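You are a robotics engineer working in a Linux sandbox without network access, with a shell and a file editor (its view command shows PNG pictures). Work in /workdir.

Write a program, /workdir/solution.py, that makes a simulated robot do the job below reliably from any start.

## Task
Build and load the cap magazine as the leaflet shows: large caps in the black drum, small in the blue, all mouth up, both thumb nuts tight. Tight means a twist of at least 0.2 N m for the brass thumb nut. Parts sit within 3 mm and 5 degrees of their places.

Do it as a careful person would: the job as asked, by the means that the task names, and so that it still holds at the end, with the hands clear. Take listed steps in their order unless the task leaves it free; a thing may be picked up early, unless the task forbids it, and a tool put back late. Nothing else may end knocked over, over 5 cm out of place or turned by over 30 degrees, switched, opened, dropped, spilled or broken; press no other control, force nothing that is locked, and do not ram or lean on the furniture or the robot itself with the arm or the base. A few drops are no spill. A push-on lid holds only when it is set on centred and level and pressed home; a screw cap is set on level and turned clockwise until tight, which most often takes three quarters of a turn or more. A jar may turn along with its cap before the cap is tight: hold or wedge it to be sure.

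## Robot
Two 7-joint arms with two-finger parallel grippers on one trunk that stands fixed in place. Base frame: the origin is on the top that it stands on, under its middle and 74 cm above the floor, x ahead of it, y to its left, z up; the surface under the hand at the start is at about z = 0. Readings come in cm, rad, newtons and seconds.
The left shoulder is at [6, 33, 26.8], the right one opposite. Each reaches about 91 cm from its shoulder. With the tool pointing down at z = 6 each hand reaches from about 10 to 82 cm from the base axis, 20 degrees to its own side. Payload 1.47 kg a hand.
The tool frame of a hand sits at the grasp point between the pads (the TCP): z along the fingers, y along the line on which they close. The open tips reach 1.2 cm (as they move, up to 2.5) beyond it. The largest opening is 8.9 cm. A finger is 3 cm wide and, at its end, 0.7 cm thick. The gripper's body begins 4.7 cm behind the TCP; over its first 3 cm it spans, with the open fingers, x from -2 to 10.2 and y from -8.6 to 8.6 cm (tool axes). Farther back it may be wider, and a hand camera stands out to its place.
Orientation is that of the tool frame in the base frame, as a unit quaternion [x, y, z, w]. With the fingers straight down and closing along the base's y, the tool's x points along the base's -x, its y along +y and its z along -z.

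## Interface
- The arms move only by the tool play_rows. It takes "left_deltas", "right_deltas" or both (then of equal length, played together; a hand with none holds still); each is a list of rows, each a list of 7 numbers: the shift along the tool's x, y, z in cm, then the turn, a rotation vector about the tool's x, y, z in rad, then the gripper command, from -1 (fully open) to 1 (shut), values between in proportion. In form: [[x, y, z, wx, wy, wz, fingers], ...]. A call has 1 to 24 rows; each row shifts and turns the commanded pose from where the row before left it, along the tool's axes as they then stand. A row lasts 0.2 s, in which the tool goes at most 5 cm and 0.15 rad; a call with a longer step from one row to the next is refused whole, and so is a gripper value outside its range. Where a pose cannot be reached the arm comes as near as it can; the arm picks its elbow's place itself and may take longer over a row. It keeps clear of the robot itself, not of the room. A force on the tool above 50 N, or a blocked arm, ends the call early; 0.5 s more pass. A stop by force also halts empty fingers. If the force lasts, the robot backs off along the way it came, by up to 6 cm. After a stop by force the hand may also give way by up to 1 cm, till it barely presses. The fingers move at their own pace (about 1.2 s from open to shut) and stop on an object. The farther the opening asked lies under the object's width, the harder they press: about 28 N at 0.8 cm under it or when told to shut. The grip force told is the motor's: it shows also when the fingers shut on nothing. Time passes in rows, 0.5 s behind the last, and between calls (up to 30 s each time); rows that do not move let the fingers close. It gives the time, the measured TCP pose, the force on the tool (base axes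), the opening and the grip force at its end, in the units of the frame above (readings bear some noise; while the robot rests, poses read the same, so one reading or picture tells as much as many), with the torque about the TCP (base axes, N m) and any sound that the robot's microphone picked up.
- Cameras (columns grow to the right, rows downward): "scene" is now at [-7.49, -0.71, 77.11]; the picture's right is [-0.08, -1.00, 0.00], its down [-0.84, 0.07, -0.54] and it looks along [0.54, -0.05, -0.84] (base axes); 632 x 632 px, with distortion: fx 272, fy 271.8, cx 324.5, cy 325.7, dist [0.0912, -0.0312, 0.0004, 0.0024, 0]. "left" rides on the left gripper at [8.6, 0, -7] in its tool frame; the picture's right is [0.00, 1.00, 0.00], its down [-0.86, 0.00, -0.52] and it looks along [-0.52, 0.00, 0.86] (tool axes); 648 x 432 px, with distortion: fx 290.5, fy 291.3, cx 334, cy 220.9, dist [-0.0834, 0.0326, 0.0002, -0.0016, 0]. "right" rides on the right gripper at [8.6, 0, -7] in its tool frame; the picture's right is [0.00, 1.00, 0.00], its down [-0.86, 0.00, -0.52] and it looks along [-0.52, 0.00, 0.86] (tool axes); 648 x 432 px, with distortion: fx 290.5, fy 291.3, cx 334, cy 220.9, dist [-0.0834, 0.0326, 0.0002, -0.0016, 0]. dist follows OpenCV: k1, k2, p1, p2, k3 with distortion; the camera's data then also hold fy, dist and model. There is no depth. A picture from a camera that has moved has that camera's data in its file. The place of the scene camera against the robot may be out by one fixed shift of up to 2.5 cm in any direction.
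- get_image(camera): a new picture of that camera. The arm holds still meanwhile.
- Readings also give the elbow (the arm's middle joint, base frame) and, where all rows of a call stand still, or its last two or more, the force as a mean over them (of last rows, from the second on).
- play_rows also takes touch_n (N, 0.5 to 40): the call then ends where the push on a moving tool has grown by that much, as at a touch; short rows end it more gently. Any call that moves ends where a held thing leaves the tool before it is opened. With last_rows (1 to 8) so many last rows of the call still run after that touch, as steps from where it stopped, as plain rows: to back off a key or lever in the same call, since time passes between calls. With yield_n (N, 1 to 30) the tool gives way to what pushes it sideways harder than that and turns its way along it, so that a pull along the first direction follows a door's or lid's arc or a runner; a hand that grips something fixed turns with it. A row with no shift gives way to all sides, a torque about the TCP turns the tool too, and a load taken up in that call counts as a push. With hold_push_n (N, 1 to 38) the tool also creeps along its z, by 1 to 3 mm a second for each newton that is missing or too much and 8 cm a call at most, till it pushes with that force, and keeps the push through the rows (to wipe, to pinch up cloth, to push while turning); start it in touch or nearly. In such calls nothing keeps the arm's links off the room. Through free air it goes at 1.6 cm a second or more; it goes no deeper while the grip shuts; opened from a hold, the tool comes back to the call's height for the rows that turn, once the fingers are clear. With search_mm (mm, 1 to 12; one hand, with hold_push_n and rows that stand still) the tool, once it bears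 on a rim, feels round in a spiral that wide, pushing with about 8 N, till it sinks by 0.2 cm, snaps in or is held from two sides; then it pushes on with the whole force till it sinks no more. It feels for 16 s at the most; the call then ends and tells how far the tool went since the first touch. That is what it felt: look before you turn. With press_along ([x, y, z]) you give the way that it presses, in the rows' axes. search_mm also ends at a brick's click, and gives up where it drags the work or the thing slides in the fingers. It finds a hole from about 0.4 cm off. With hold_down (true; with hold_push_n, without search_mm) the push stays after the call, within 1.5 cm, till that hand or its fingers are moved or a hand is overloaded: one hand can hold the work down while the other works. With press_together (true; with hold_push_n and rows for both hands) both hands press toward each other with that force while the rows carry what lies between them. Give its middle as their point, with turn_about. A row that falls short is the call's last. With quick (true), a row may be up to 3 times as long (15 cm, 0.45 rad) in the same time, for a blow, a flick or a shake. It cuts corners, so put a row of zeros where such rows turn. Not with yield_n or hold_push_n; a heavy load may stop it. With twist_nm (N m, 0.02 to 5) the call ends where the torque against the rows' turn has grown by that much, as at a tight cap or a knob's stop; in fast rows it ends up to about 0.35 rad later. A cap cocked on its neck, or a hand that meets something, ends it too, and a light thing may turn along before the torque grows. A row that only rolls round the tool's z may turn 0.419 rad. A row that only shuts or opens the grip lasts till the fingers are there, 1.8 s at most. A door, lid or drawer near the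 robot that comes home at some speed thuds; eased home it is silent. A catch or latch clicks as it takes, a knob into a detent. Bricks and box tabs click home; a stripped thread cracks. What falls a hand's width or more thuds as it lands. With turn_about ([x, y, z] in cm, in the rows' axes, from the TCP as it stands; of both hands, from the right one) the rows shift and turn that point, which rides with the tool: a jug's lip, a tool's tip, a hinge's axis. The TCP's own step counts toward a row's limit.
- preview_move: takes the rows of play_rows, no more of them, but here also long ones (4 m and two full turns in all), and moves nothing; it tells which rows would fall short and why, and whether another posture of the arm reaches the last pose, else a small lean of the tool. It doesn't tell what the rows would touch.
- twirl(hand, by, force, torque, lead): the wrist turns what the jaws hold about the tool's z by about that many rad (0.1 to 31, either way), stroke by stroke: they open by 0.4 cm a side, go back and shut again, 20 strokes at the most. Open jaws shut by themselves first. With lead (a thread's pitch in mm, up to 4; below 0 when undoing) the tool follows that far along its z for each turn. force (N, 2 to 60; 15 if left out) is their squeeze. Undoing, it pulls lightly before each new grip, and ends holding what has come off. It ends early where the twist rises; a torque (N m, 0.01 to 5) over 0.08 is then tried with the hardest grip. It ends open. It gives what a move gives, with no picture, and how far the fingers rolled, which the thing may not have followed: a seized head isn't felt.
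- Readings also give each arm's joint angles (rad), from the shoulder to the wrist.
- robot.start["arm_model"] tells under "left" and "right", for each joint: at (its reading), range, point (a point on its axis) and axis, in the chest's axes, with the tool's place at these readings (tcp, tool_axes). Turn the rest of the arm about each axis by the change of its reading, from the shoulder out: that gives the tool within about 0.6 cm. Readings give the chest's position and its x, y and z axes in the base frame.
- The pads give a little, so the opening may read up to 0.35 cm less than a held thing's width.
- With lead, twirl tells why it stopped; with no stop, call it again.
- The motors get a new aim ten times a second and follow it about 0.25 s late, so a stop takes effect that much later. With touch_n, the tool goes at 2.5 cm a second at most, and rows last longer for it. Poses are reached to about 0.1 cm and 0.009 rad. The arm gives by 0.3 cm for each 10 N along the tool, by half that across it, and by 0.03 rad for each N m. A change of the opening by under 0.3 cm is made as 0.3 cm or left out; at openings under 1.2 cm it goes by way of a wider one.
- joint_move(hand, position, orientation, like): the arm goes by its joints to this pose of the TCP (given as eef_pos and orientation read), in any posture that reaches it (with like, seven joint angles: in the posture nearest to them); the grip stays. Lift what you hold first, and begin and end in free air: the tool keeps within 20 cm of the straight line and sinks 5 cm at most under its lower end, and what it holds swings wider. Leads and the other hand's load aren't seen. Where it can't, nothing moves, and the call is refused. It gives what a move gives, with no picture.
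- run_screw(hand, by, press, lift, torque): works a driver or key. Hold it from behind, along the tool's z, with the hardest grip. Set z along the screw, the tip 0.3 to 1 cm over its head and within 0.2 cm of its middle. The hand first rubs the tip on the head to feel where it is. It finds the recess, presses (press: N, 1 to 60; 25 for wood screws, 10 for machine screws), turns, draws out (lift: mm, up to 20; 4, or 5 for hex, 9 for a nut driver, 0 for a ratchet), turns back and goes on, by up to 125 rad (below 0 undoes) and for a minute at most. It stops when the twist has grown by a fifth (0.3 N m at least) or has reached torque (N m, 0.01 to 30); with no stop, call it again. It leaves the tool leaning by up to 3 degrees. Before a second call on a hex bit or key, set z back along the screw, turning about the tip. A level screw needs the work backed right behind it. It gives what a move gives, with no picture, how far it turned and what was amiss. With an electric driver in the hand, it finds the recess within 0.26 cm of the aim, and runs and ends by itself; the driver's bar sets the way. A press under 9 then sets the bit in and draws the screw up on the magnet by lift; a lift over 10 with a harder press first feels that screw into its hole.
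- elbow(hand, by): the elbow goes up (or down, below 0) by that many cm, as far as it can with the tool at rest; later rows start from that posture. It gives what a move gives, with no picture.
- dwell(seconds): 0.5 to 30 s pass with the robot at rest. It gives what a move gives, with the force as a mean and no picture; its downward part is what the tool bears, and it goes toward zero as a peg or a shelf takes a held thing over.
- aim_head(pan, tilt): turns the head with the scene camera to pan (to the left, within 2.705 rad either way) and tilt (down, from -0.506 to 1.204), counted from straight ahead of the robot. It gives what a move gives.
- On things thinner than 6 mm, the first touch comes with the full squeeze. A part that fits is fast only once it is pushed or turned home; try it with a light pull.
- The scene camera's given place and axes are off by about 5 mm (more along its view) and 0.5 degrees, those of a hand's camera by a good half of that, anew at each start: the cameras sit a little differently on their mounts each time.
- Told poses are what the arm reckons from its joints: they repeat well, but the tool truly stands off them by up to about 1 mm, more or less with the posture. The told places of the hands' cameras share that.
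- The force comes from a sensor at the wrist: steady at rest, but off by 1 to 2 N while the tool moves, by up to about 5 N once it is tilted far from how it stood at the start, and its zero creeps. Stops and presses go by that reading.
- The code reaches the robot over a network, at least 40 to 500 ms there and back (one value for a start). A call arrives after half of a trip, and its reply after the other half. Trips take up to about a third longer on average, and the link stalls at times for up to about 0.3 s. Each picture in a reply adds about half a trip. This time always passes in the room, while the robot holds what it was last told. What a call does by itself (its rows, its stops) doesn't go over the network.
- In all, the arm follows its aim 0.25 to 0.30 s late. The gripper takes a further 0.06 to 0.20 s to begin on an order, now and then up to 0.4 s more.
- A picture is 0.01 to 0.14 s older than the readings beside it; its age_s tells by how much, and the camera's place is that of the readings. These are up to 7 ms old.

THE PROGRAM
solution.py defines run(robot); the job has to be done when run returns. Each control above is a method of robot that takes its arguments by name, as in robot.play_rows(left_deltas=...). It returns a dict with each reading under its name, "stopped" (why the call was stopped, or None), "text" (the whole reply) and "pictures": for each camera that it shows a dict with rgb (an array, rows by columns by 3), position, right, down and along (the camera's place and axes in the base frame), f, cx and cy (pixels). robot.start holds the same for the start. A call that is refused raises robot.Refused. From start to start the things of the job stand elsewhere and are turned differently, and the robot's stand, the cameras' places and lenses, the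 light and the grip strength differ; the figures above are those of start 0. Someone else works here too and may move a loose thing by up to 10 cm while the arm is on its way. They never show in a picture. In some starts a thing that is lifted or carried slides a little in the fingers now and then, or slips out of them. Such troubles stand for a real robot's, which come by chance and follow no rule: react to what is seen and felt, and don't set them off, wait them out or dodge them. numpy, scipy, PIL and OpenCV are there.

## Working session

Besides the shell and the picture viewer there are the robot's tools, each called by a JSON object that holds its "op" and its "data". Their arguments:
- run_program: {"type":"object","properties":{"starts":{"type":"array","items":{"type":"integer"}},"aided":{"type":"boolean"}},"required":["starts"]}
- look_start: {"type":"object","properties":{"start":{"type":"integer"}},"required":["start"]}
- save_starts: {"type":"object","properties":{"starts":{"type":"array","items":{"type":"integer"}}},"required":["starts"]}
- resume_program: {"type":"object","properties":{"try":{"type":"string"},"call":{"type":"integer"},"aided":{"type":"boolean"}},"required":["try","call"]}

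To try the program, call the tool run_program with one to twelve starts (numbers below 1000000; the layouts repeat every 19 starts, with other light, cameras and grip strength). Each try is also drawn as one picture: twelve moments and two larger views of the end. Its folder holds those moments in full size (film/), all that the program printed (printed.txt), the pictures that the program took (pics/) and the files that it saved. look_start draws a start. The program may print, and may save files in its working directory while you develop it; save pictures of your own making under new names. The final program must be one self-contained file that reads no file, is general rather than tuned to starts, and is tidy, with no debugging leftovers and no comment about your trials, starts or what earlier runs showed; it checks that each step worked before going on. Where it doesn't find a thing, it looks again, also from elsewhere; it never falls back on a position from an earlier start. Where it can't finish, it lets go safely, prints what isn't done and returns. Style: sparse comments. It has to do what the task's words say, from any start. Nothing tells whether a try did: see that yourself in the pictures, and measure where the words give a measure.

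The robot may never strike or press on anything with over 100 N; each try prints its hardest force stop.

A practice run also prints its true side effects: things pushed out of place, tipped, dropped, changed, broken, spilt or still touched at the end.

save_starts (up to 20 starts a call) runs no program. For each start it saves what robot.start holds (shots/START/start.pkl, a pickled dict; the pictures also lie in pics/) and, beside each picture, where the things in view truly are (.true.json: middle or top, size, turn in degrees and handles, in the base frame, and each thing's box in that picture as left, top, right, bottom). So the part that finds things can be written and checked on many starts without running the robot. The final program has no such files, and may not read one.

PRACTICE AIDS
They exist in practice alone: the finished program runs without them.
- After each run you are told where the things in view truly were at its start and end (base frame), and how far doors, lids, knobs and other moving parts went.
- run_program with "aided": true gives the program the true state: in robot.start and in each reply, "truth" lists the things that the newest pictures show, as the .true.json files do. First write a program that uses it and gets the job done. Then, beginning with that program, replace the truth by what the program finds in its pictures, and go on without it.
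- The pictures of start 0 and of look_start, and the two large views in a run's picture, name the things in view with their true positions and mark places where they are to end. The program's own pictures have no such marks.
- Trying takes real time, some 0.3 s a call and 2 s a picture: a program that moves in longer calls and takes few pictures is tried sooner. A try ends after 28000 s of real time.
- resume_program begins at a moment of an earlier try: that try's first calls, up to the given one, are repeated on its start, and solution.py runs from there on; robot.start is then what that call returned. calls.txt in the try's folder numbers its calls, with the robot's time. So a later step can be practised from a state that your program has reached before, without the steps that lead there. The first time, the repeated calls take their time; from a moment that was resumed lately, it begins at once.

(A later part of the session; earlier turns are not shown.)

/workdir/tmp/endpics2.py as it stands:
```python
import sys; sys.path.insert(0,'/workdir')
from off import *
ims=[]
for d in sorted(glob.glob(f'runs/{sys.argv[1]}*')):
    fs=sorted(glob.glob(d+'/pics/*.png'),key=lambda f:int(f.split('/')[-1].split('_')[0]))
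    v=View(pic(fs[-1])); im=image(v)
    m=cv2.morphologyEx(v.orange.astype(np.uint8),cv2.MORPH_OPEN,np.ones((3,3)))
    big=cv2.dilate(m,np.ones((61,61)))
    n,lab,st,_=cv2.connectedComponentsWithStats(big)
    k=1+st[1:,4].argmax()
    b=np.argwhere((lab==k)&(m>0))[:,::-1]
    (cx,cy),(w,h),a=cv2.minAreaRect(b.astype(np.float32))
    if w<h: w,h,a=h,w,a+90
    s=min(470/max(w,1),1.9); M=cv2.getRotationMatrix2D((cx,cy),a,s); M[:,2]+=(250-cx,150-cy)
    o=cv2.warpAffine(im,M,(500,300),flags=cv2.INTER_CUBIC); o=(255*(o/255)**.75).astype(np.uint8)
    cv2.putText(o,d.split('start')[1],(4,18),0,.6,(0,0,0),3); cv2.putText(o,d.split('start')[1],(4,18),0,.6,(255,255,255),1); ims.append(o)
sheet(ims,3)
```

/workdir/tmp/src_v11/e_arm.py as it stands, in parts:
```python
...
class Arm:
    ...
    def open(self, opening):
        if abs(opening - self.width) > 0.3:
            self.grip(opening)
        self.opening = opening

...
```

View /workdir/tmp/a.png

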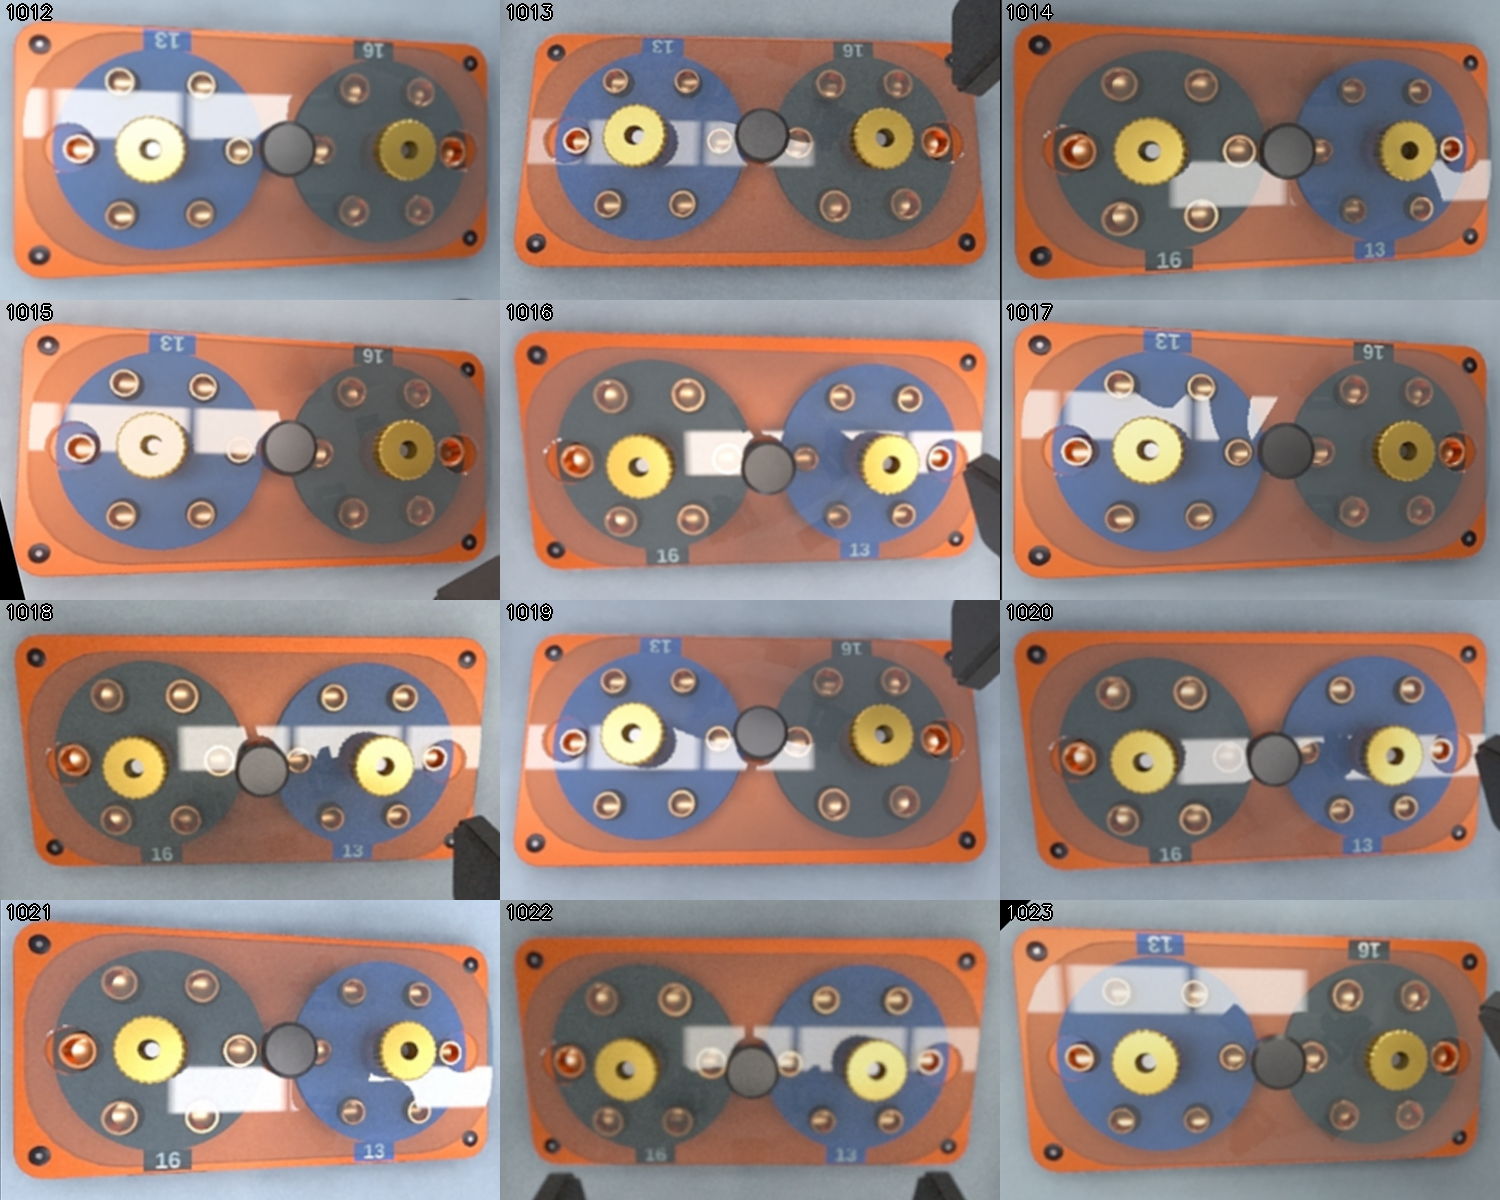

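{"op": "run_program", "data": {"starts": [1024,1025,1026,1027,1028,1029,1030], "aided": false}}

```text
start 1024: the program ran to its end; ended at 825 s after 369 calls; force stops 0; side effects: none; picture: runs/042_start1024/film.png
truly, at the start (base frame, cm): black drum middle [40.1, 6.7, 1.3], turned 85.0 degrees; large weld cap middle [53.0, 7.4, 1.0], turned -39.0 degrees; large weld cap middle [19.8, -3.9, 1.0], turned 32.0 degrees; large weld cap middle [21.6, 14.4, 1.0], turned 1.0 degrees; large weld cap middle [23.0, 19.3, 1.0], turned -174.0 degrees; large weld cap middle [20.1, 9.0, 1.0], turned -61.0 degrees; large weld cap middle [23.3, -21.1, 1.0], turned -61.0 degrees; blue drum middle [46.8, -41.9, 1.3], turned 40.0 degrees; small weld cap middle [31.7, -26.7, 0.8], turned -162.0 degrees; small weld cap middle [27.2, -19.8, 0.8], turned -59.0 degrees; small weld cap middle [24.5, -14.8, 0.8], turned 149.0 degrees; small weld cap middle [16.7, -31.4, 0.8], turned -132.0 degrees; small weld cap middle [22.2, -10.5, 0.8], turned -76.0 degrees; small weld cap middle [18.8, -35.9, 0.8], turned -124.0 degrees; clear cover middle [48.3, -12.0, 1.6], turned -91.0 degrees; brass thumb nut middle [26.3, -4.4, 0.9], turned 131.0 degrees
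truly, at the end (base frame, cm): black drum middle [35.0, -7.4, 2.7], turned 89.0 degrees; large weld cap middle [31.9, -9.2, 2.7], turned -22.0 degrees; large weld cap middle [34.9, -11.1, 2.7], turned -2.0 degrees; large weld cap middle [38.1, -5.7, 2.7], turned -14.0 degrees; large weld cap middle [31.9, -5.6, 2.7], turned 158.0 degrees; large weld cap middle [38.1, -9.3, 2.7], turned -91.0 degrees; large weld cap middle [35.0, -3.8, 2.7], turned -105.0 degrees; blue drum middle [35.0, -18.6, 2.7], turned 89.0 degrees; small weld cap middle [35.0, -22.2, 2.7], turned -158.0 degrees; small weld cap middle [31.9, -16.8, 2.7], turned -62.0 degrees; small weld cap middle [38.2, -16.9, 2.7], turned 130.0 degrees; small weld cap middle [35.0, -15.0, 2.7], turned -110.0 degrees; small weld cap middle [38.1, -20.5, 2.7], turned -121.0 degrees; clear cover middle [35.0, -13.0, 5.6], turned -90.0 degrees; brass thumb nut middle [35.0, -7.4, 5.5], turned 92.0 degrees; brass thumb nut middle [35.0, -18.6, 5.5], turned -174.0 degrees
The magazine is built and loaded, and both thumb nuts are tight.
On the way, 1 x: stopped in row 6 (right hand): the held thing left the tool; the commanded pose is now the measured one
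On the way, 1 x: there is no place to look from

start 1025: the program ran to its end; ended at 880 s after 339 calls; force stops 0; side effects: none; picture: runs/042_start1025/film.png
truly, at the start (base frame, cm): black drum middle [42.2, 2.3, 1.3], turned -100.0 degrees; large weld cap middle [22.6, -15.5, 1.0], turned -4.0 degrees; large weld cap middle [19.0, -24.1, 1.0], turned 27.0 degrees; large weld cap middle [13.4, 3.9, 1.0], turned 17.0 degrees; large weld cap middle [14.3, -8.3, 1.0], turned -115.0 degrees; large weld cap middle [6.7, -12.3, 1.0], turned -167.0 degrees; large weld cap middle [36.3, -6.5, 1.0], turned 114.0 degrees; blue drum middle [45.6, -45.8, 1.3], turned -131.0 degrees; small weld cap middle [22.4, -26.4, 0.8], turned 115.0 degrees; small weld cap middle [25.5, -22.5, 0.8], turned -135.0 degrees; small weld cap middle [34.9, -37.6, 0.8], turned 93.0 degrees; small weld cap middle [27.8, -28.3, 0.8], turned 45.0 degrees; small weld cap middle [31.6, -54.1, 0.8], turned -94.0 degrees; clear cover middle [47.9, -19.0, 1.6], turned -96.0 degrees; brass thumb nut middle [30.4, 11.4, 0.9], turned -123.0 degrees; small cap holder middle [28.5, -45.5, 0.7], turned -90.0 degrees
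truly, at the end (base frame, cm): black drum middle [35.0, -17.4, 2.7], turned -90.0 degrees; large weld cap middle [34.9, -21.0, 2.7], turned -31.0 degrees; large weld cap middle [38.1, -15.6, 2.7], turned 10.0 degrees; large weld cap middle [31.9, -15.5, 2.7], turned -26.0 degrees; large weld cap middle [31.9, -19.1, 2.7], turned -143.0 degrees; large weld cap middle [35.0, -13.8, 2.7], turned 120.0 degrees; large weld cap middle [38.1, -19.2, 2.7], turned 103.0 degrees; blue drum middle [35.0, -28.6, 2.7], turned -90.0 degrees; small weld cap middle [38.1, -30.4, 2.7], turned -149.0 degrees; small weld cap middle [35.0, -25.0, 2.7], turned -76.0 degrees; small weld cap middle [31.9, -26.8, 2.7], turned 0.0 degrees; small weld cap middle [31.9, -30.4, 2.7], turned -14.0 degrees; small weld cap middle [35.0, -32.2, 2.7], turned 103.0 degrees; small weld cap middle [38.2, -26.8, 2.7], turned 2.0 degrees; clear cover middle [35.0, -22.9, 5.6], turned -90.0 degrees; brass thumb nut middle [35.0, -17.4, 5.5], turned 178.0 degrees
The magazine is built and loaded, and both thumb nuts are tight.

start 1026: the program ran to its end; ended at 798 s after 304 calls; force stops 0; side effects: none; picture: runs/042_start1026/film.png
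truly, at the start (base frame, cm): black drum middle [20.9, 11.2, 1.3], turned 180.0 degrees; large weld cap middle [45.6, -10.1, 1.0], turned 92.0 degrees; large weld cap middle [22.3, -18.4, 1.0], turned 61.0 degrees; large weld cap middle [41.0, -10.7, 1.0], turned 107.0 degrees; large weld cap middle [13.6, -8.8, 1.0], turned -150.0 degrees; large weld cap middle [22.8, 0.7, 1.0], turned 150.0 degrees; large weld cap middle [53.1, -11.1, 1.0], turned 135.0 degrees; blue drum middle [71.7, 5.2, 1.3], turned 169.0 degrees; small weld cap middle [65.4, -21.9, 0.8], turned 71.0 degrees; small weld cap middle [83.1, 1.7, 0.8], turned 136.0 degrees; small weld cap middle [45.0, -16.3, 0.8], turned -31.0 degrees; small weld cap middle [66.0, -15.6, 0.8], turned -120.0 degrees; small weld cap middle [81.7, -7.4, 0.8], turned 152.0 degrees; small weld cap middle [72.1, -26.7, 0.8], turned 96.0 degrees; clear cover middle [47.7, 14.0, 1.6], turned 8.0 degrees; brass thumb nut middle [36.5, -14.4, 0.9], turned -91.0 degrees
truly, at the end (base frame, cm): black drum middle [42.4, 0.0, 2.7], turned -180.0 degrees; large weld cap middle [44.2, 3.1, 2.7], turned 105.0 degrees; large weld cap middle [40.7, -3.1, 2.7], turned 62.0 degrees; large weld cap middle [44.2, -3.1, 2.7], turned 105.0 degrees; large weld cap middle [38.8, 0.0, 2.7], turned -165.0 degrees; large weld cap middle [40.6, 3.1, 2.7], turned 135.0 degrees; large weld cap middle [46.0, 0.0, 2.7], turned 150.0 degrees; blue drum middle [53.6, 0.0, 2.7], turned 119.0 degrees; small weld cap middle [51.8, -3.1, 2.7], turned 87.0 degrees; small weld cap middle [57.2, 0.0, 2.7], turned 121.0 degrees; small weld cap middle [50.0, 0.1, 2.7], turned -16.0 degrees; small weld cap middle [51.9, 3.2, 2.7], turned -105.0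 degrees; small weld cap middle [55.4, -3.1, 2.7], turned -133.0 degrees; clear cover middle [48.0, 0.0, 5.6], turned 0.0 degrees; brass thumb nut middle [42.4, 0.0, 5.5], turned -99.0 degrees; brass thumb nut middle [53.6, 0.0, 5.5], turned 103.0 degrees
The magazine is built and loaded, and both thumb nuts are tight.
On the way, 1 x: there is no free way

start 1027: the program ran to its end; ended at 952 s after 350 calls; force stops 0; side effects: none; picture: runs/042_start1027/film.png
truly, at the start (base frame, cm): black drum middle [40.3, 3.1, 1.3], turned -160.0 degrees; large weld cap middle [11.3, -13.5, 1.0], turned -154.0 degrees; large weld cap middle [37.2, 15.5, 1.0], turned 147.0 degrees; large weld cap middle [7.6, 8.4, 1.0], turned -51.0 degrees; large weld cap middle [12.5, 6.9, 1.0], turned -94.0 degrees; large weld cap middle [30.8, 0.4, 1.0], turned 36.0 degrees; large weld cap middle [26.5, -35.7, 1.0], turned 41.0 degrees; blue drum middle [46.9, -37.0, 1.3], turned -84.0 degrees; small weld cap middle [21.8, -32.8, 0.8], turned -49.0 degrees; small weld cap middle [17.4, -15.3, 0.8], turned 179.0 degrees; small weld cap middle [28.5, -31.6, 0.8], turned 154.0 degrees; small weld cap middle [18.1, -28.4, 0.8], turned -137.0 degrees; small weld cap middle [39.0, -34.8, 0.8], turned 129.0 degrees; clear cover middle [44.6, -17.6, 1.6], turned -95.0 degrees; brass thumb nut middle [16.4, -11.0, 0.9], turned 1.0 degrees; small cap holder middle [22.1, -44.6, 0.7], turned -87.0 degrees
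truly, at the end (base frame, cm): black drum middle [30.0, -12.4, 2.7], turned -150.0 degrees; large weld cap middle [26.9, -14.2, 2.7], turned 174.0 degrees; large weld cap middle [33.2, -10.6, 2.7], turned 135.0 degrees; large weld cap middle [30.1, -8.9, 2.7], turned -115.0 degrees; large weld cap middle [26.9, -10.6, 2.7], turned -136.0 degrees; large weld cap middle [33.1, -14.3, 2.7], turned 16.0 degrees; large weld cap middle [30.0, -16.0, 2.7], turned 84.0 degrees; blue drum middle [30.0, -23.6, 2.7], turned -30.0 degrees; small weld cap middle [26.9, -21.9, 2.7], turned -53.0 degrees; small weld cap middle [29.9, -20.0, 2.7], turned 106.0 degrees; small weld cap middle [26.8, -25.4, 2.7], turned -93.0 degrees; small weld cap middle [30.0, -27.2, 2.7], turned 139.0 degrees; small weld cap middle [33.1, -25.4, 2.7], turned -168.0 degrees; small weld cap middle [33.1, -21.8, 2.7], turned 158.0 degrees; clear cover middle [30.0, -18.1, 5.6], turned -90.0 degrees; brass thumb nut middle [30.0, -12.4, 5.5], turned -52.0 degrees
The magazine is built and loaded, and both thumb nuts are tight.
On the way, 1 x: the small cap is not where it was

start 1028: the program ran to its end; ended at 956 s after 376 calls; force stops 0; side effects: none; picture: runs/042_start1028/film.png
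truly, at the start (base frame, cm): black drum middle [45.6, 9.0, 1.3], turned 180.0 degrees; large weld cap middle [22.7, -5.8, 1.0], turned 1.0 degrees; large weld cap middle [45.2, 20.8, 1.0], turned 128.0 degrees; large weld cap middle [37.1, 17.0, 1.0], turned 123.0 degrees; large weld cap middle [35.7, 5.9, 1.0], turned 34.0 degrees; large weld cap middle [14.2, 15.5, 1.0], turned -175.0 degrees; large weld cap middle [14.5, -12.1, 1.0], turned -38.0 degrees; blue drum middle [43.9, -44.4, 1.3], turned 82.0 degrees; small weld cap middle [43.2, -33.1, 0.8], turned -118.0 degrees; small weld cap middle [28.3, -26.9, 0.8], turned -121.0 degrees; small weld cap middle [48.4, -29.0, 0.8], turned -54.0 degrees; small weld cap middle [20.5, -19.1, 0.8], turned -38.0 degrees; small weld cap middle [11.0, -20.7, 0.8], turned -103.0 degrees; clear cover middle [50.6, -11.4, 1.6], turned -102.0 degrees; brass thumb nut middle [22.0, -26.1, 0.9], turned -112.0 degrees; brass thumb nut middle [19.4, -33.3, 0.9], turned -133.0 degrees
truly, at the end (base frame, cm): black drum middle [35.0, -7.4, 2.7], turned 150.0 degrees; large weld cap middle [35.0, -11.0, 2.7], turned -30.0 degrees; large weld cap middle [38.2, -5.7, 2.7], turned 109.0 degrees; large weld cap middle [38.1, -9.2, 2.7], turned 103.0 degrees; large weld cap middle [35.0, -3.8, 2.7], turned 60.0 degrees; large weld cap middle [31.9, -5.6, 2.7], turned 135.0 degrees; large weld cap middle [31.9, -9.3, 2.7], turned -72.0 degrees; blue drum middle [35.0, -18.6, 2.7], turned 150.0 degrees; small weld cap middle [38.2, -20.4, 2.7], turned -92.0 degrees; small weld cap middle [35.1, -22.2, 2.7], turned -121.0 degrees; small weld cap middle [31.9, -16.9, 2.7], turned -35.0 degrees; small weld cap middle [35.0, -15.0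, 2.7], turned 14.0 degrees; small weld cap middle [38.2, -16.8, 2.7], turned -57.0 degrees; small weld cap middle [31.9, -20.4, 2.7], turned -136.0 degrees; clear cover middle [35.0, -13.0, 5.6], turned -90.0 degrees; brass thumb nut middle [35.0, -7.4, 5.5], turned -59.0 degrees
The magazine is built and loaded, and both thumb nuts are tight.
On the way, 1 x: the large cap is not where it was

start 1029: the program ran to its end; ended at 891 s after 369 calls; force stops 0; side effects: none; picture: runs/042_start1029/film.png
truly, at the start (base frame, cm): black drum middle [44.0, 26.0, 1.3], turned 15.0 degrees; large weld cap middle [13.8, 4.8, 1.0], turned -55.0 degrees; large weld cap middle [46.3, 38.5, 1.0], turned -27.0 degrees; large weld cap middle [19.1, 29.7, 1.0], turned 9.0 degrees; large weld cap middle [35.3, 35.6, 1.0], turned 22.0 degrees; large weld cap middle [37.1, -18.2, 1.0], turned 89.0 degrees; large weld cap middle [21.8, -19.2, 1.0], turned -159.0 degrees; blue drum middle [48.2, -15.8, 1.3], turned 1.0 degrees; small weld cap middle [46.9, -30.1, 0.8], turned 89.0 degrees; small weld cap middle [11.3, -23.9, 0.8], turned 12.0 degrees; small weld cap middle [16.5, -3.9, 0.8], turned -38.0 degrees; small weld cap middle [39.8, -22.5, 0.8], turned 34.0 degrees; clear cover middle [47.1, 2.3, 1.6], turned -94.0 degrees; brass thumb nut middle [13.3, 0.0, 0.9], turned -3.0 degrees; brass thumb nut middle [24.4, 10.3, 0.9], turned 108.0 degrees; large cap holder middle [28.5, 24.5, 0.8], turned -90.0 degrees
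truly, at the end (base frame, cm): black drum middle [35.0, 7.6, 2.7], turned -30.0 degrees; large weld cap middle [31.9, 5.8, 2.7], turned -32.0 degrees; large weld cap middle [31.9, 9.4, 2.7], turned -82.0 degrees; large weld cap middle [35.0, 11.1, 2.7], turned 88.0 degrees; large weld cap middle [38.1, 5.7, 2.7], turned -20.0 degrees; large weld cap middle [35.0, 4.0, 2.7], turned 102.0 degrees; large weld cap middle [38.2, 9.4, 2.7], turned 114.0 degrees; blue drum middle [35.0, -3.6, 2.7], turned -31.0 degrees; small weld cap middle [38.2, -1.9, 2.7], turned -8.0 degrees; small weld cap middle [35.0, 0.0, 2.7], turned 58.0 degrees; small weld cap middle [35.0, -7.2, 2.7], turned 25.0 degrees; small weld cap middle [38.1, -5.4, 2.7], turned -63.0 degrees; small weld cap middle [31.9, -1.7, 2.7], turned 37.0 degrees; clear cover middle [35.0, 2.0, 5.6], turned -90.0 degrees; brass thumb nut middle [35.0, -3.6, 5.5], turned -53.0 degrees; brass thumb nut middle [35.0, 7.6, 5.5], turned 70.0 degrees
The magazine is built and loaded, and both thumb nuts are tight.
On the way, 1 x: stopped in row 4 (left hand): the held thing left the tool; the commanded pose is now the measured one
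On the way, 1 x: stopped in row 5 (left hand): the held thing left the tool; the commanded pose is now the measured one

start 1030: the program ran to its end; ended at 801 s after 298 calls; force stops 0; side effects: none; picture: runs/042_start1030/film.png
truly, at the start (base frame, cm): black drum middle [45.0, 18.3, 1.3], turned -19.0 degrees; large weld cap middle [24.9, 8.1, 1.0], turned 82.0 degrees; large weld cap middle [43.7, 27.2, 1.0], turned -145.0 degrees; large weld cap middle [17.7, 2.7, 1.0], turned 96.0 degrees; large weld cap middle [34.1, 12.0, 1.0], turned -121.0 degrees; large weld cap middle [19.8, -3.8, 1.0], turned -150.0 degrees; large weld cap middle [13.9, 3.2, 1.0], turned 95.0 degrees; blue drum middle [49.1, -24.5, 1.3], turned 65.0 degrees; small weld cap middle [34.4, -37.3, 0.8], turned 61.0 degrees; small weld cap middle [28.3, -15.6, 0.8], turned 97.0 degrees; clear cover middle [49.9, -4.0, 1.6], turned -102.0 degrees; brass thumb nut middle [25.5, -1.4, 0.9], turned 58.0 degrees; brass thumb nut middle [36.0, -21.5, 0.9], turned 160.0 degrees; small cap holder middle [28.5, -25.5, 0.7], turned -90.0 degrees; large cap holder middle [28.5, 19.5, 0.8], turned -90.0 degrees; leaflet middle [70.6, -2.0, 13.3], turned -93.0 degrees
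truly, at the end (base frame, cm): black drum middle [35.0, 2.6, 2.7], turned -30.0 degrees; large weld cap middle [31.8, 0.8, 2.7], turned 71.0 degrees; large weld cap middle [31.8, 4.3, 2.7], turned -140.0 degrees; large weld cap middle [38.1, 4.4, 2.7], turned 100.0 degrees; large weld cap middle [38.1, 0.8, 2.7], turned -73.0 degrees; large weld cap middle [35.0, -1.0, 2.7], turned -162.0 degrees; large weld cap middle [34.9, 6.2, 2.7], turned 58.0 degrees; blue drum middle [35.0, -8.6, 2.7], turned 89.0 degrees; small weld cap middle [35.0, -5.0, 2.7], turned 147.0 degrees; small weld cap middle [38.1, -6.8, 2.7], turned 59.0 degrees; small weld cap middle [38.1, -10.4, 2.7], turned 107.0 degrees; small weld cap middle [34.9, -12.2, 2.7], turned 123.0 degrees; clear cover middle [35.0, -3.0, 5.6], turned -90.0 degrees; brass thumb nut middle [35.0, 2.6, 5.5], turned 35.0 degrees; brass thumb nut middle [35.0, -8.6, 5.5], turned 153.0 degrees
The magazine is built and loaded, and both thumb nuts are tight.
```

```bash
cd /workdir && cat > tmp/seq.py <<'E'
import glob,sys,re
for d in sorted(glob.glob(f'runs/{sys.argv[1]}*')):
    s=''
    for l in open(d+'/calls.txt'):
        n=l.split()[-1]
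        s+={'joint_move':'J','get_image':'i','play_rows':'.','twirl':'T','dwell':'d','aim_head':'H','preview_move':'p','elbow':'E'}.get(n,'?')
    txt=open(d+'/printed.txt').read()
    if 'On the way' in txt:
        print(d[-4:],txt.split('\n',1)[1].strip())
        print('  ',' '.join(f'{m.start()+1}:{m.group()}' for m in re.finditer(r'p[^p]*',s)))
E
python tmp/seq.py 041; python tmp/seq.py 042
```

```text
1014 On the way, 1 x: the thumb nut does not go into its place
   36:p....i....iJi. 50:p....i....i.Ji. 65:p....i....iJi. 79:p....i....iJi. 93:p....i....iJi. 107:p....i....iJi. 121:p....i....iJi. 135:p....i....iJ.i. 150:p....i....iJi. 164:p....i....iJi. 178:p....i....iJi. 192:p....i....iJJ.Ji. 209:p....i....iJ.i. 224:p....i....i.JiJiJiJiJiJiJi.J.i. 255:p....i.....i.i. 270:p....i.........i.i. 289:p....i..T.T.T.i..i. 308:p....i..T.T.T.i.Ji.
1016 On the way, 1 x: stopped in row 3 (left hand): the held thing left the tool; the commanded pose is now the measured one
   37:p....i....iJi. 51:p....i....i.Ji. 66:p....i....iJi. 80:p....i....iJi. 94:p....i....iJi. 108:p....i....i.J...i. 126:p....JiJiJi.Ji. 141:p....i....iJi.J 156:p....J 162:p....i....i.J.i. 178:p....i....iJ.i. 193:p....i....iJ.i. 208:p....i....iJi. 222:p....i....iJi. 236:p....i....iJi. 250:p....i....i.JiJiJiJi.J. 273:p...... 280:p.....J 287:p.....JiJiJi.iJiJiJi.J. 310:p...... 317:p.....J 324:p.....JiJiJi.iJiJiJiJiJiJi.J.i. 355:p....i....iJi. 369:p....i..T.T.T.i..Ji. 389:p....i..T.T.T.i..iJ
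1018 On the way, 1 x: stopped in row 3 (right hand): the held thing left the tool; the commanded pose is now the measured one
   28:p....i....iJi. 42:p....i....i.J.i. 58:p....i....iJi. 72:p....i....iJ.i. 87:p....i....iJi. 101:p....i....iJi. 115:p....i....iJi. 129:p....i....iJi. 143:p....i....iJi. 157:p....i....iJi. 171:p....i....iJi. 185:p....i....iJi. 199:p....i....iJi. 213:p....i....i.JiJiJiJiJiJiJi.Ji. 243:p....i....iJ.i. 258:p.....i.Ji. 269:p........i.i. 282:p....i..T.T.T.i.J.i. 302:p........i..J.i. 318:p........i.i. 331:p....i..T.T.T.i.Ji.J
1019 On the way, 1 x: the small cap is too near the robot
   37:p....i....iJi. 51:p....i....i.Ji. 66:p....i....iJi. 80:p....i....iJi. 94:p....i....iJi. 108:p....i....iJJ.JJi. 126:p....i....iJ.i. 141:p....J.i....iJ.i. 158:p....i....iJi. 172:p....i....i.i. 186:p....i....i.i. 200:p....i....iJi. 214:p....i....iJJJJi. 231:p.i. 235:p........i.iJ 248:p....J 254:p....i....i.JiJiJiJiJiJiJi.Ji. 284:p....i....i.Ji. 299:p....i..T.T.T.i.Ji. 318:p....i..T.T.T.i.Ji.J
1024 On the way, 1 x: stopped in row 6 (right hand): the held thing left the tool; the commanded pose is now the measured one
On the way, 1 x: there is no place to look from
   34:p....i....iJi. 48:p....i....i.J.i. 64:p....i....iJ.i. 79:p....i....iJi. 93:p....i....iJi. 107:p....i....iJi. 121:p....i....iJi. 135:p....i....iJi. 149:p....i....iJi. 163:p....i....i.J.i. 179:p....i....iJi. 193:p....i....iJi. 207:p....i....iJi. 221:p....i....i.JiJiJiJiJiJiJi.Ji. 251:p....i....i.J.i. 267:p....i..T.T.T.i.Ji. 286:p......iJiJiJiJiJiJi.J.iJiJi.Ji. 318:p........i.J.i.J.i. 337:p........i.i. 350:p....i...T.T.T.i.JiJ
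1026 On the way, 1 x: there is no free way
   29:p....i....iJi. 43:p....i.....i..J.i. 61:p....i....iJi. 75:p....i....iJ.i. 90:p....i....iJ.i. 105:p....i....iJi. 119:p....i....iJi. 133:p....i....iJ.i. 148:p....i....iJ.i. 163:p....i....iJ.i. 178:p....i....iJi. 192:p....i....iJi. 206:p....i....iJ.i. 221:p....i....i..iJiJiJiJiJiJi.Ji. 251:p....i.....iJi. 266:p....i..T.T.T.i.Ji. 285:p....i..T.T.T.i.Ji.J
1027 On the way, 1 x: the small cap is not where it was
   30:p....i....iJi. 44:p....i.....i.J.i. 61:p....i....iJi. 75:p....i....i.J.i. 91:p....i....iJi. 105:p....i....iJi. 119:p....i....iJ.JJi. 136:p....i....iJi. 150:p....i....iJJJi. 166:p....i....i.J.i. 182:p....i....i.i. 196:p....i....i.i. 210:p....J.i....i. 224:p....i.Ji..i.i. 239:p....i....i.Ji.iJiJiJiJiJi.Ji.i. 271:p....i....iJi. 285:p....i..T.T.T.i.Ji. 304:p....J.....i.i. 319:p........iJi. 332:p....i..T.T.T.i.JiJ
1028 On the way, 1 x: the large cap is not where it was
   27:p....i....iJi. 41:p....i....i.J.i. 57:p....i....iJ.i.i. 74:p....i....iJ.i. 89:p....i....iJi. 103:p....i....iJi. 117:p....i....i..J.i. 134:p........i..J.i. 150:p........i.i.J 164:p....J 170:p....i....i.J.i. 186:p....i....iJi. 200:p....i....iJi. 214:p....i....iJ.i. 229:p....i....i.J.i. 245:p....i....iJi. 259:p....i....i.JiJiJiJiJiJiJi.Ji. 289:p....i....iJ.i. 304:p........i.J.JJi. 321:p....i..T.T.T.iJJJi. 341:p........i.J.JJi. 358:p....i..T.T.T.i..i.
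1029 On the way, 1 x: stopped in row 4 (left hand): the held thing left the tool; the commanded pose is now the measured one
On the way, 1 x: stopped in row 5 (left hand): the held thing left the tool; the commanded pose is now the measured one
   26:p....i....iJi. 40:p......iJiJiJiJiJi..i. 62:p....i....i.Ji. 77:p....i....iJi. 91:p....i....iJ.i. 106:p....i....iJi. 120:p....i....iJi. 134:p....i....iJi. 148:p.....JiJiJi.Ji. 164:p........i.i. 177:p........i.i.J 191:p....J 197:p....i....iJ.i. 212:p....i....iJ.i. 227:p....i....iJi. 241:p....i....iJi. 255:p....i....iJJ.Ji. 272:p....i....iJi. 286:p....i....i.JiJiJiJiJiJiJi.J.i. 317:p....i....i.i. 331:p....i..T.T.T.i.Ji. 350:p....i..T.T.T.i..iJJ
```

```bash
cd /workdir && python tmp/endpics2.py 042 && cp tmp/a.png tmp/end042.png && python - <<'E'
import glob,cv2,numpy as np
def near(d,calls):
    out=[]
    for c in calls:
        f=glob.glob(f'runs/{d}/pics/{c:03d}_*.png')
        im=cv2.imread(f[0]) if f else np.zeros((432,648,3),np.uint8)
        im=cv2.resize(im,(432,288),interpolation=cv2.INTER_AREA); im=(255*(im/255)**.8).astype(np.uint8)
        cv2.putText(im,f'{d[-4:]} call {c}',(4,18),0,.6,(0,0,0),3); cv2.putText(im,f'{d[-4:]} call {c}',(4,18),0,.6,(255,255,255),1)
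        out.append(im)
    return np.hstack(out)
def calls(d,c):
    cs=sorted(int(f.split('/')[-1].split('_')[0]) for f in glob.glob(f'runs/{d}/pics/*.png'))
    return [max(x for x in cs if x<c)]+[x for x in cs if x>c][:3]
rows=[near(d,calls(d,c)) for d,c in (('041_start1016',126),('041_start1018',258),('042_start1024',286),('042_start1029',40),('042_start1029',148))]
cv2.imwrite('tmp/slips.png',np.vstack(rows))
E
```

```text
(no output)
```

View /workdir/tmp/end042.png

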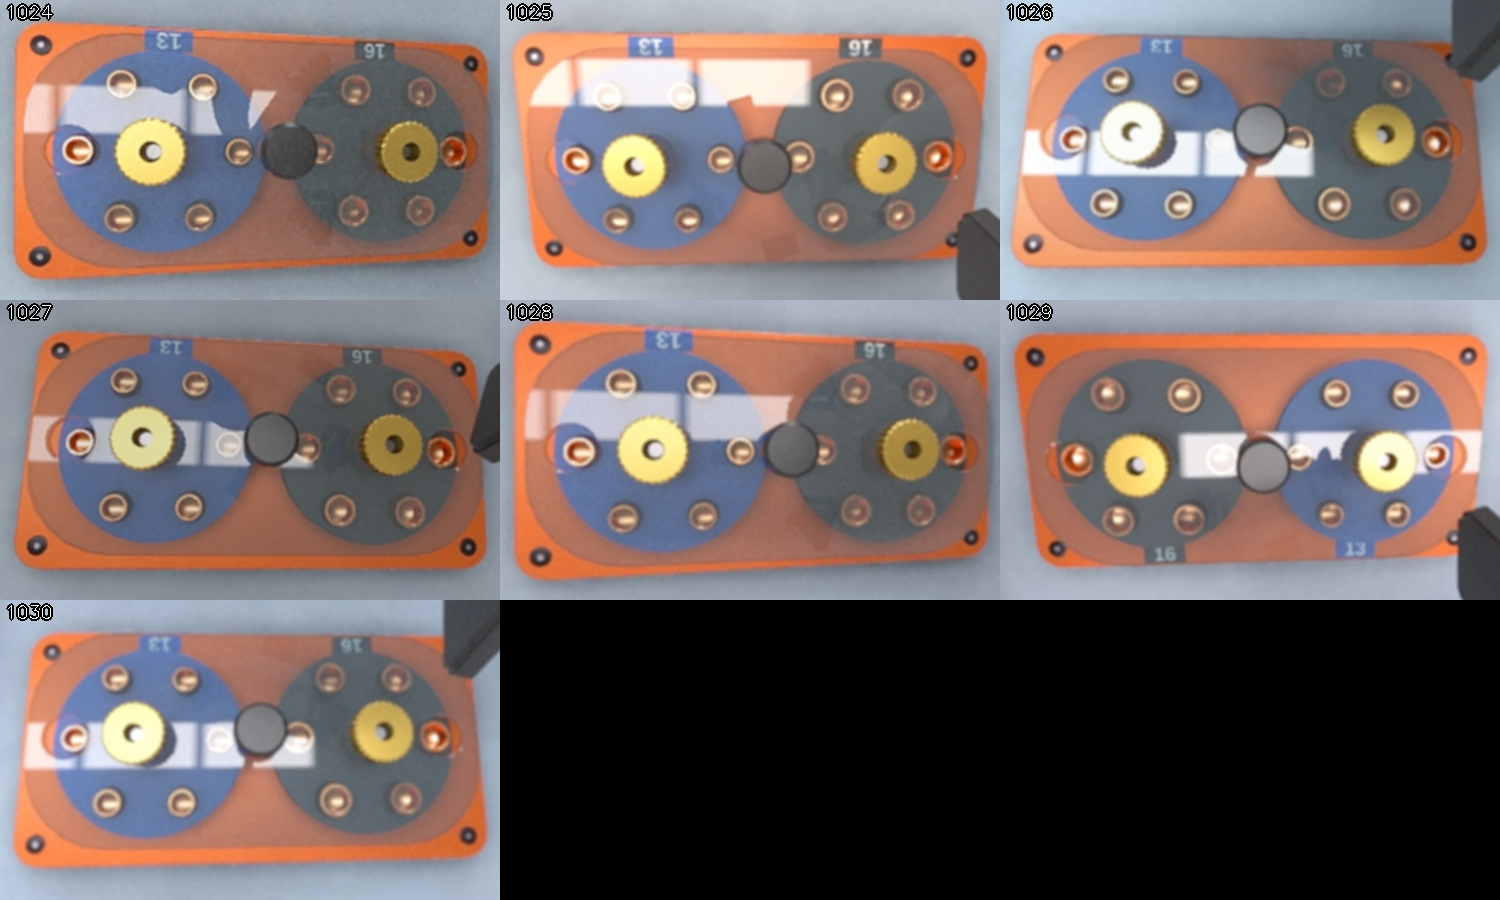

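View /workdir/tmp/slips.png

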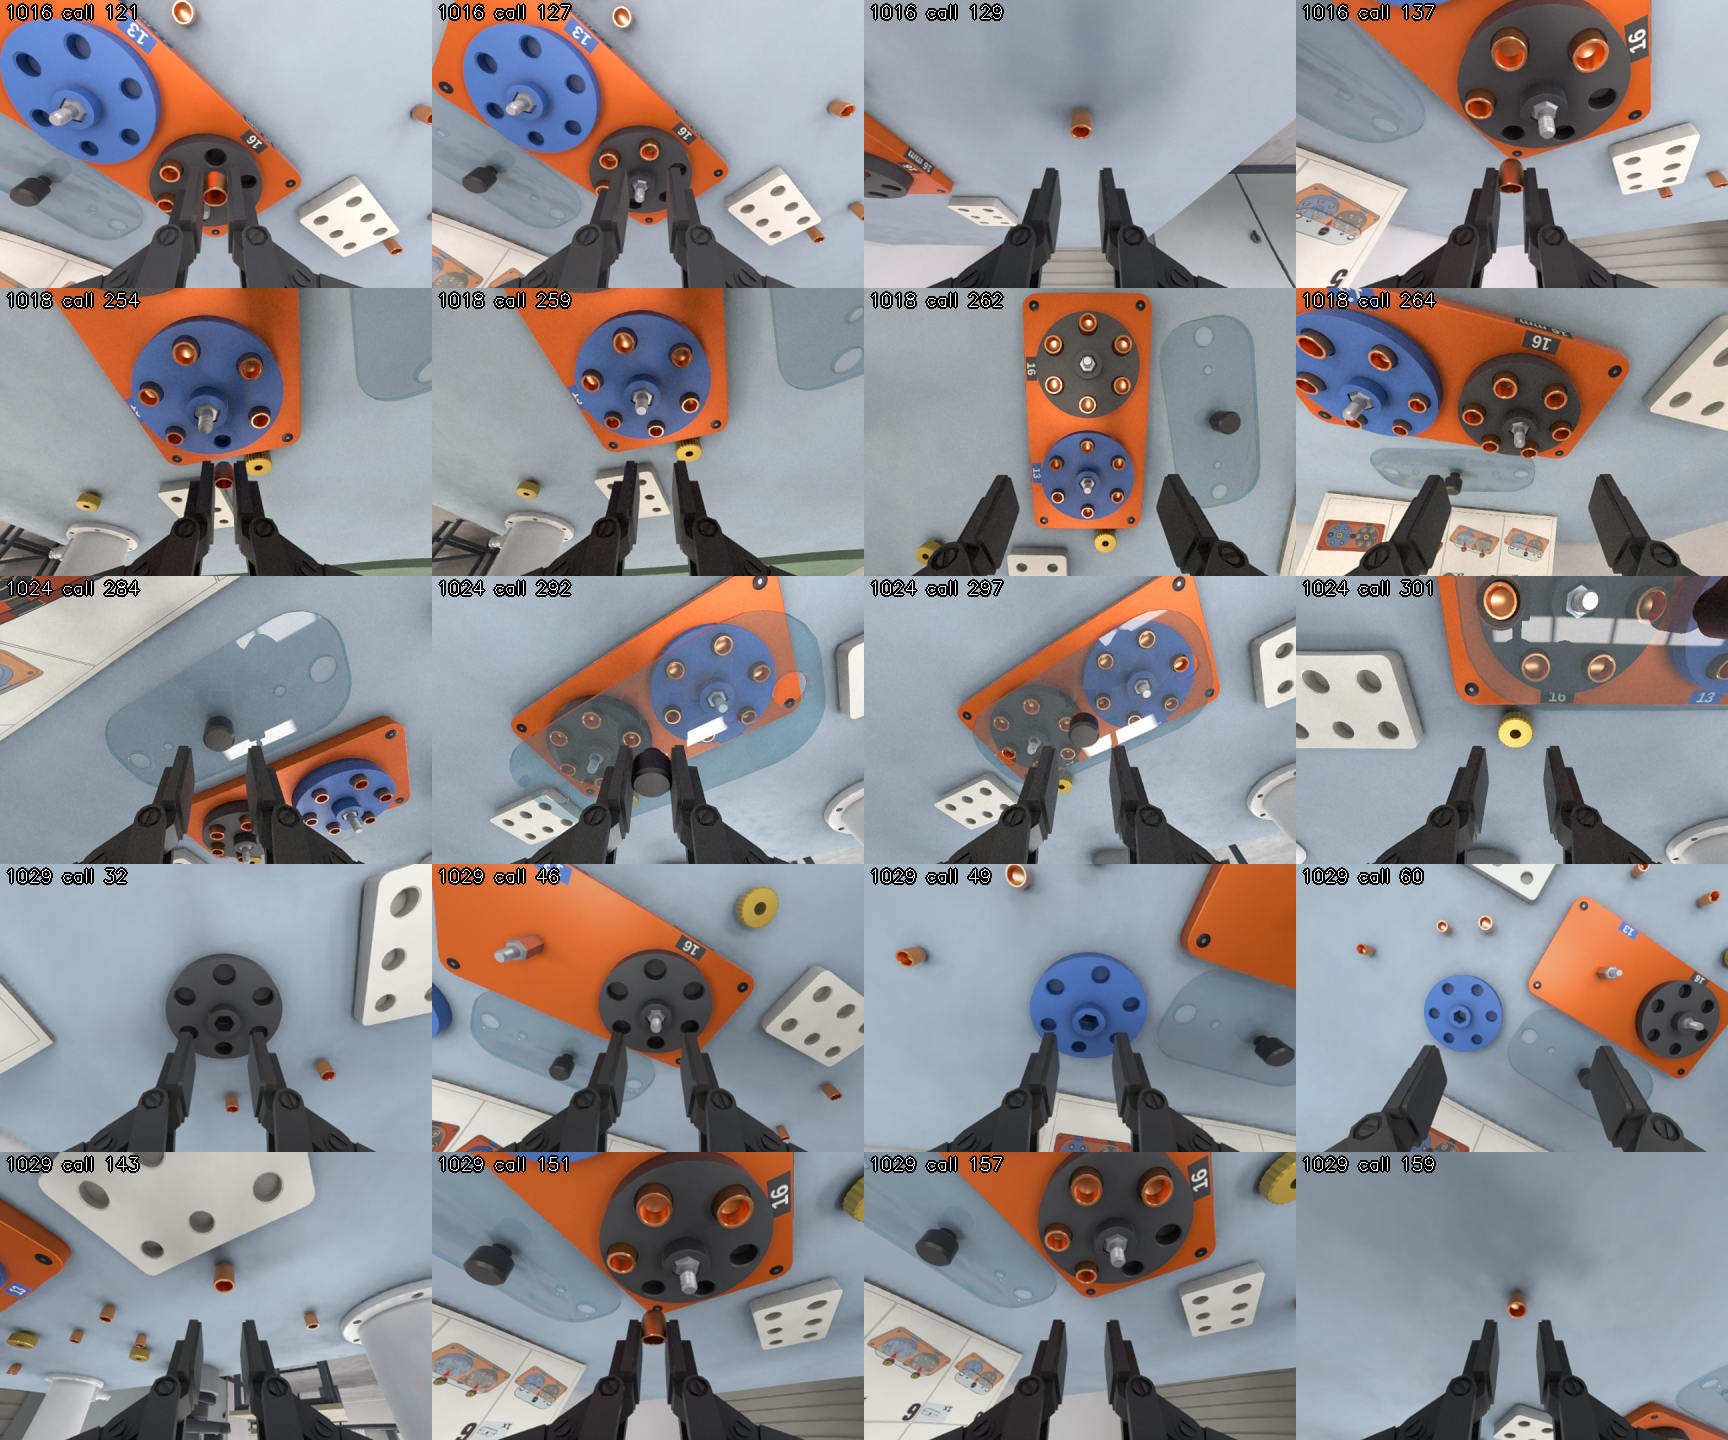

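```bash
cd /workdir && python - <<'E'
import glob,cv2,numpy as np
def row(d,c):
    calls=[int(l.split()[0]) for l in open(f'runs/{d}/calls.txt') if l.split()[-1]=='get_image']
    fs=sorted(glob.glob(f'runs/{d}/pics/*.png'),key=lambda f:int(f.split('/')[-1].split('_')[0]))
    fs=[f for f in fs if not f.split('/')[-1].startswith('000')]
    print(d,len(calls),len(fs))
    k=max(i for i,x in enumerate(calls) if x<c)
    out=[]
    for i in (k,k+1,k+2,k+4):
        im=cv2.resize(cv2.imread(fs[i]),(432,288),interpolation=cv2.INTER_AREA); im=(255*(im/255)**.8).astype(np.uint8)
        t=f'{d[-4:]} call {calls[i]}'
        cv2.putText(im,t,(4,18),0,.6,(0,0,0),3); cv2.putText(im,t,(4,18),0,.6,(255,255,255),1)
        out.append(im)
    return np.hstack(out)
rows=[row(d,c) for d,c in (('041_start1016',126),('041_start1018',258),('042_start1024',286),('042_start1029',40),('042_start1029',148))]
cv2.imwrite('tmp/slips.png',np.vstack(rows))
E
```

```text
041_start1016 89 89
041_start1018 76 76
042_start1024 87 87
042_start1029 82 82
042_start1029 82 82
```

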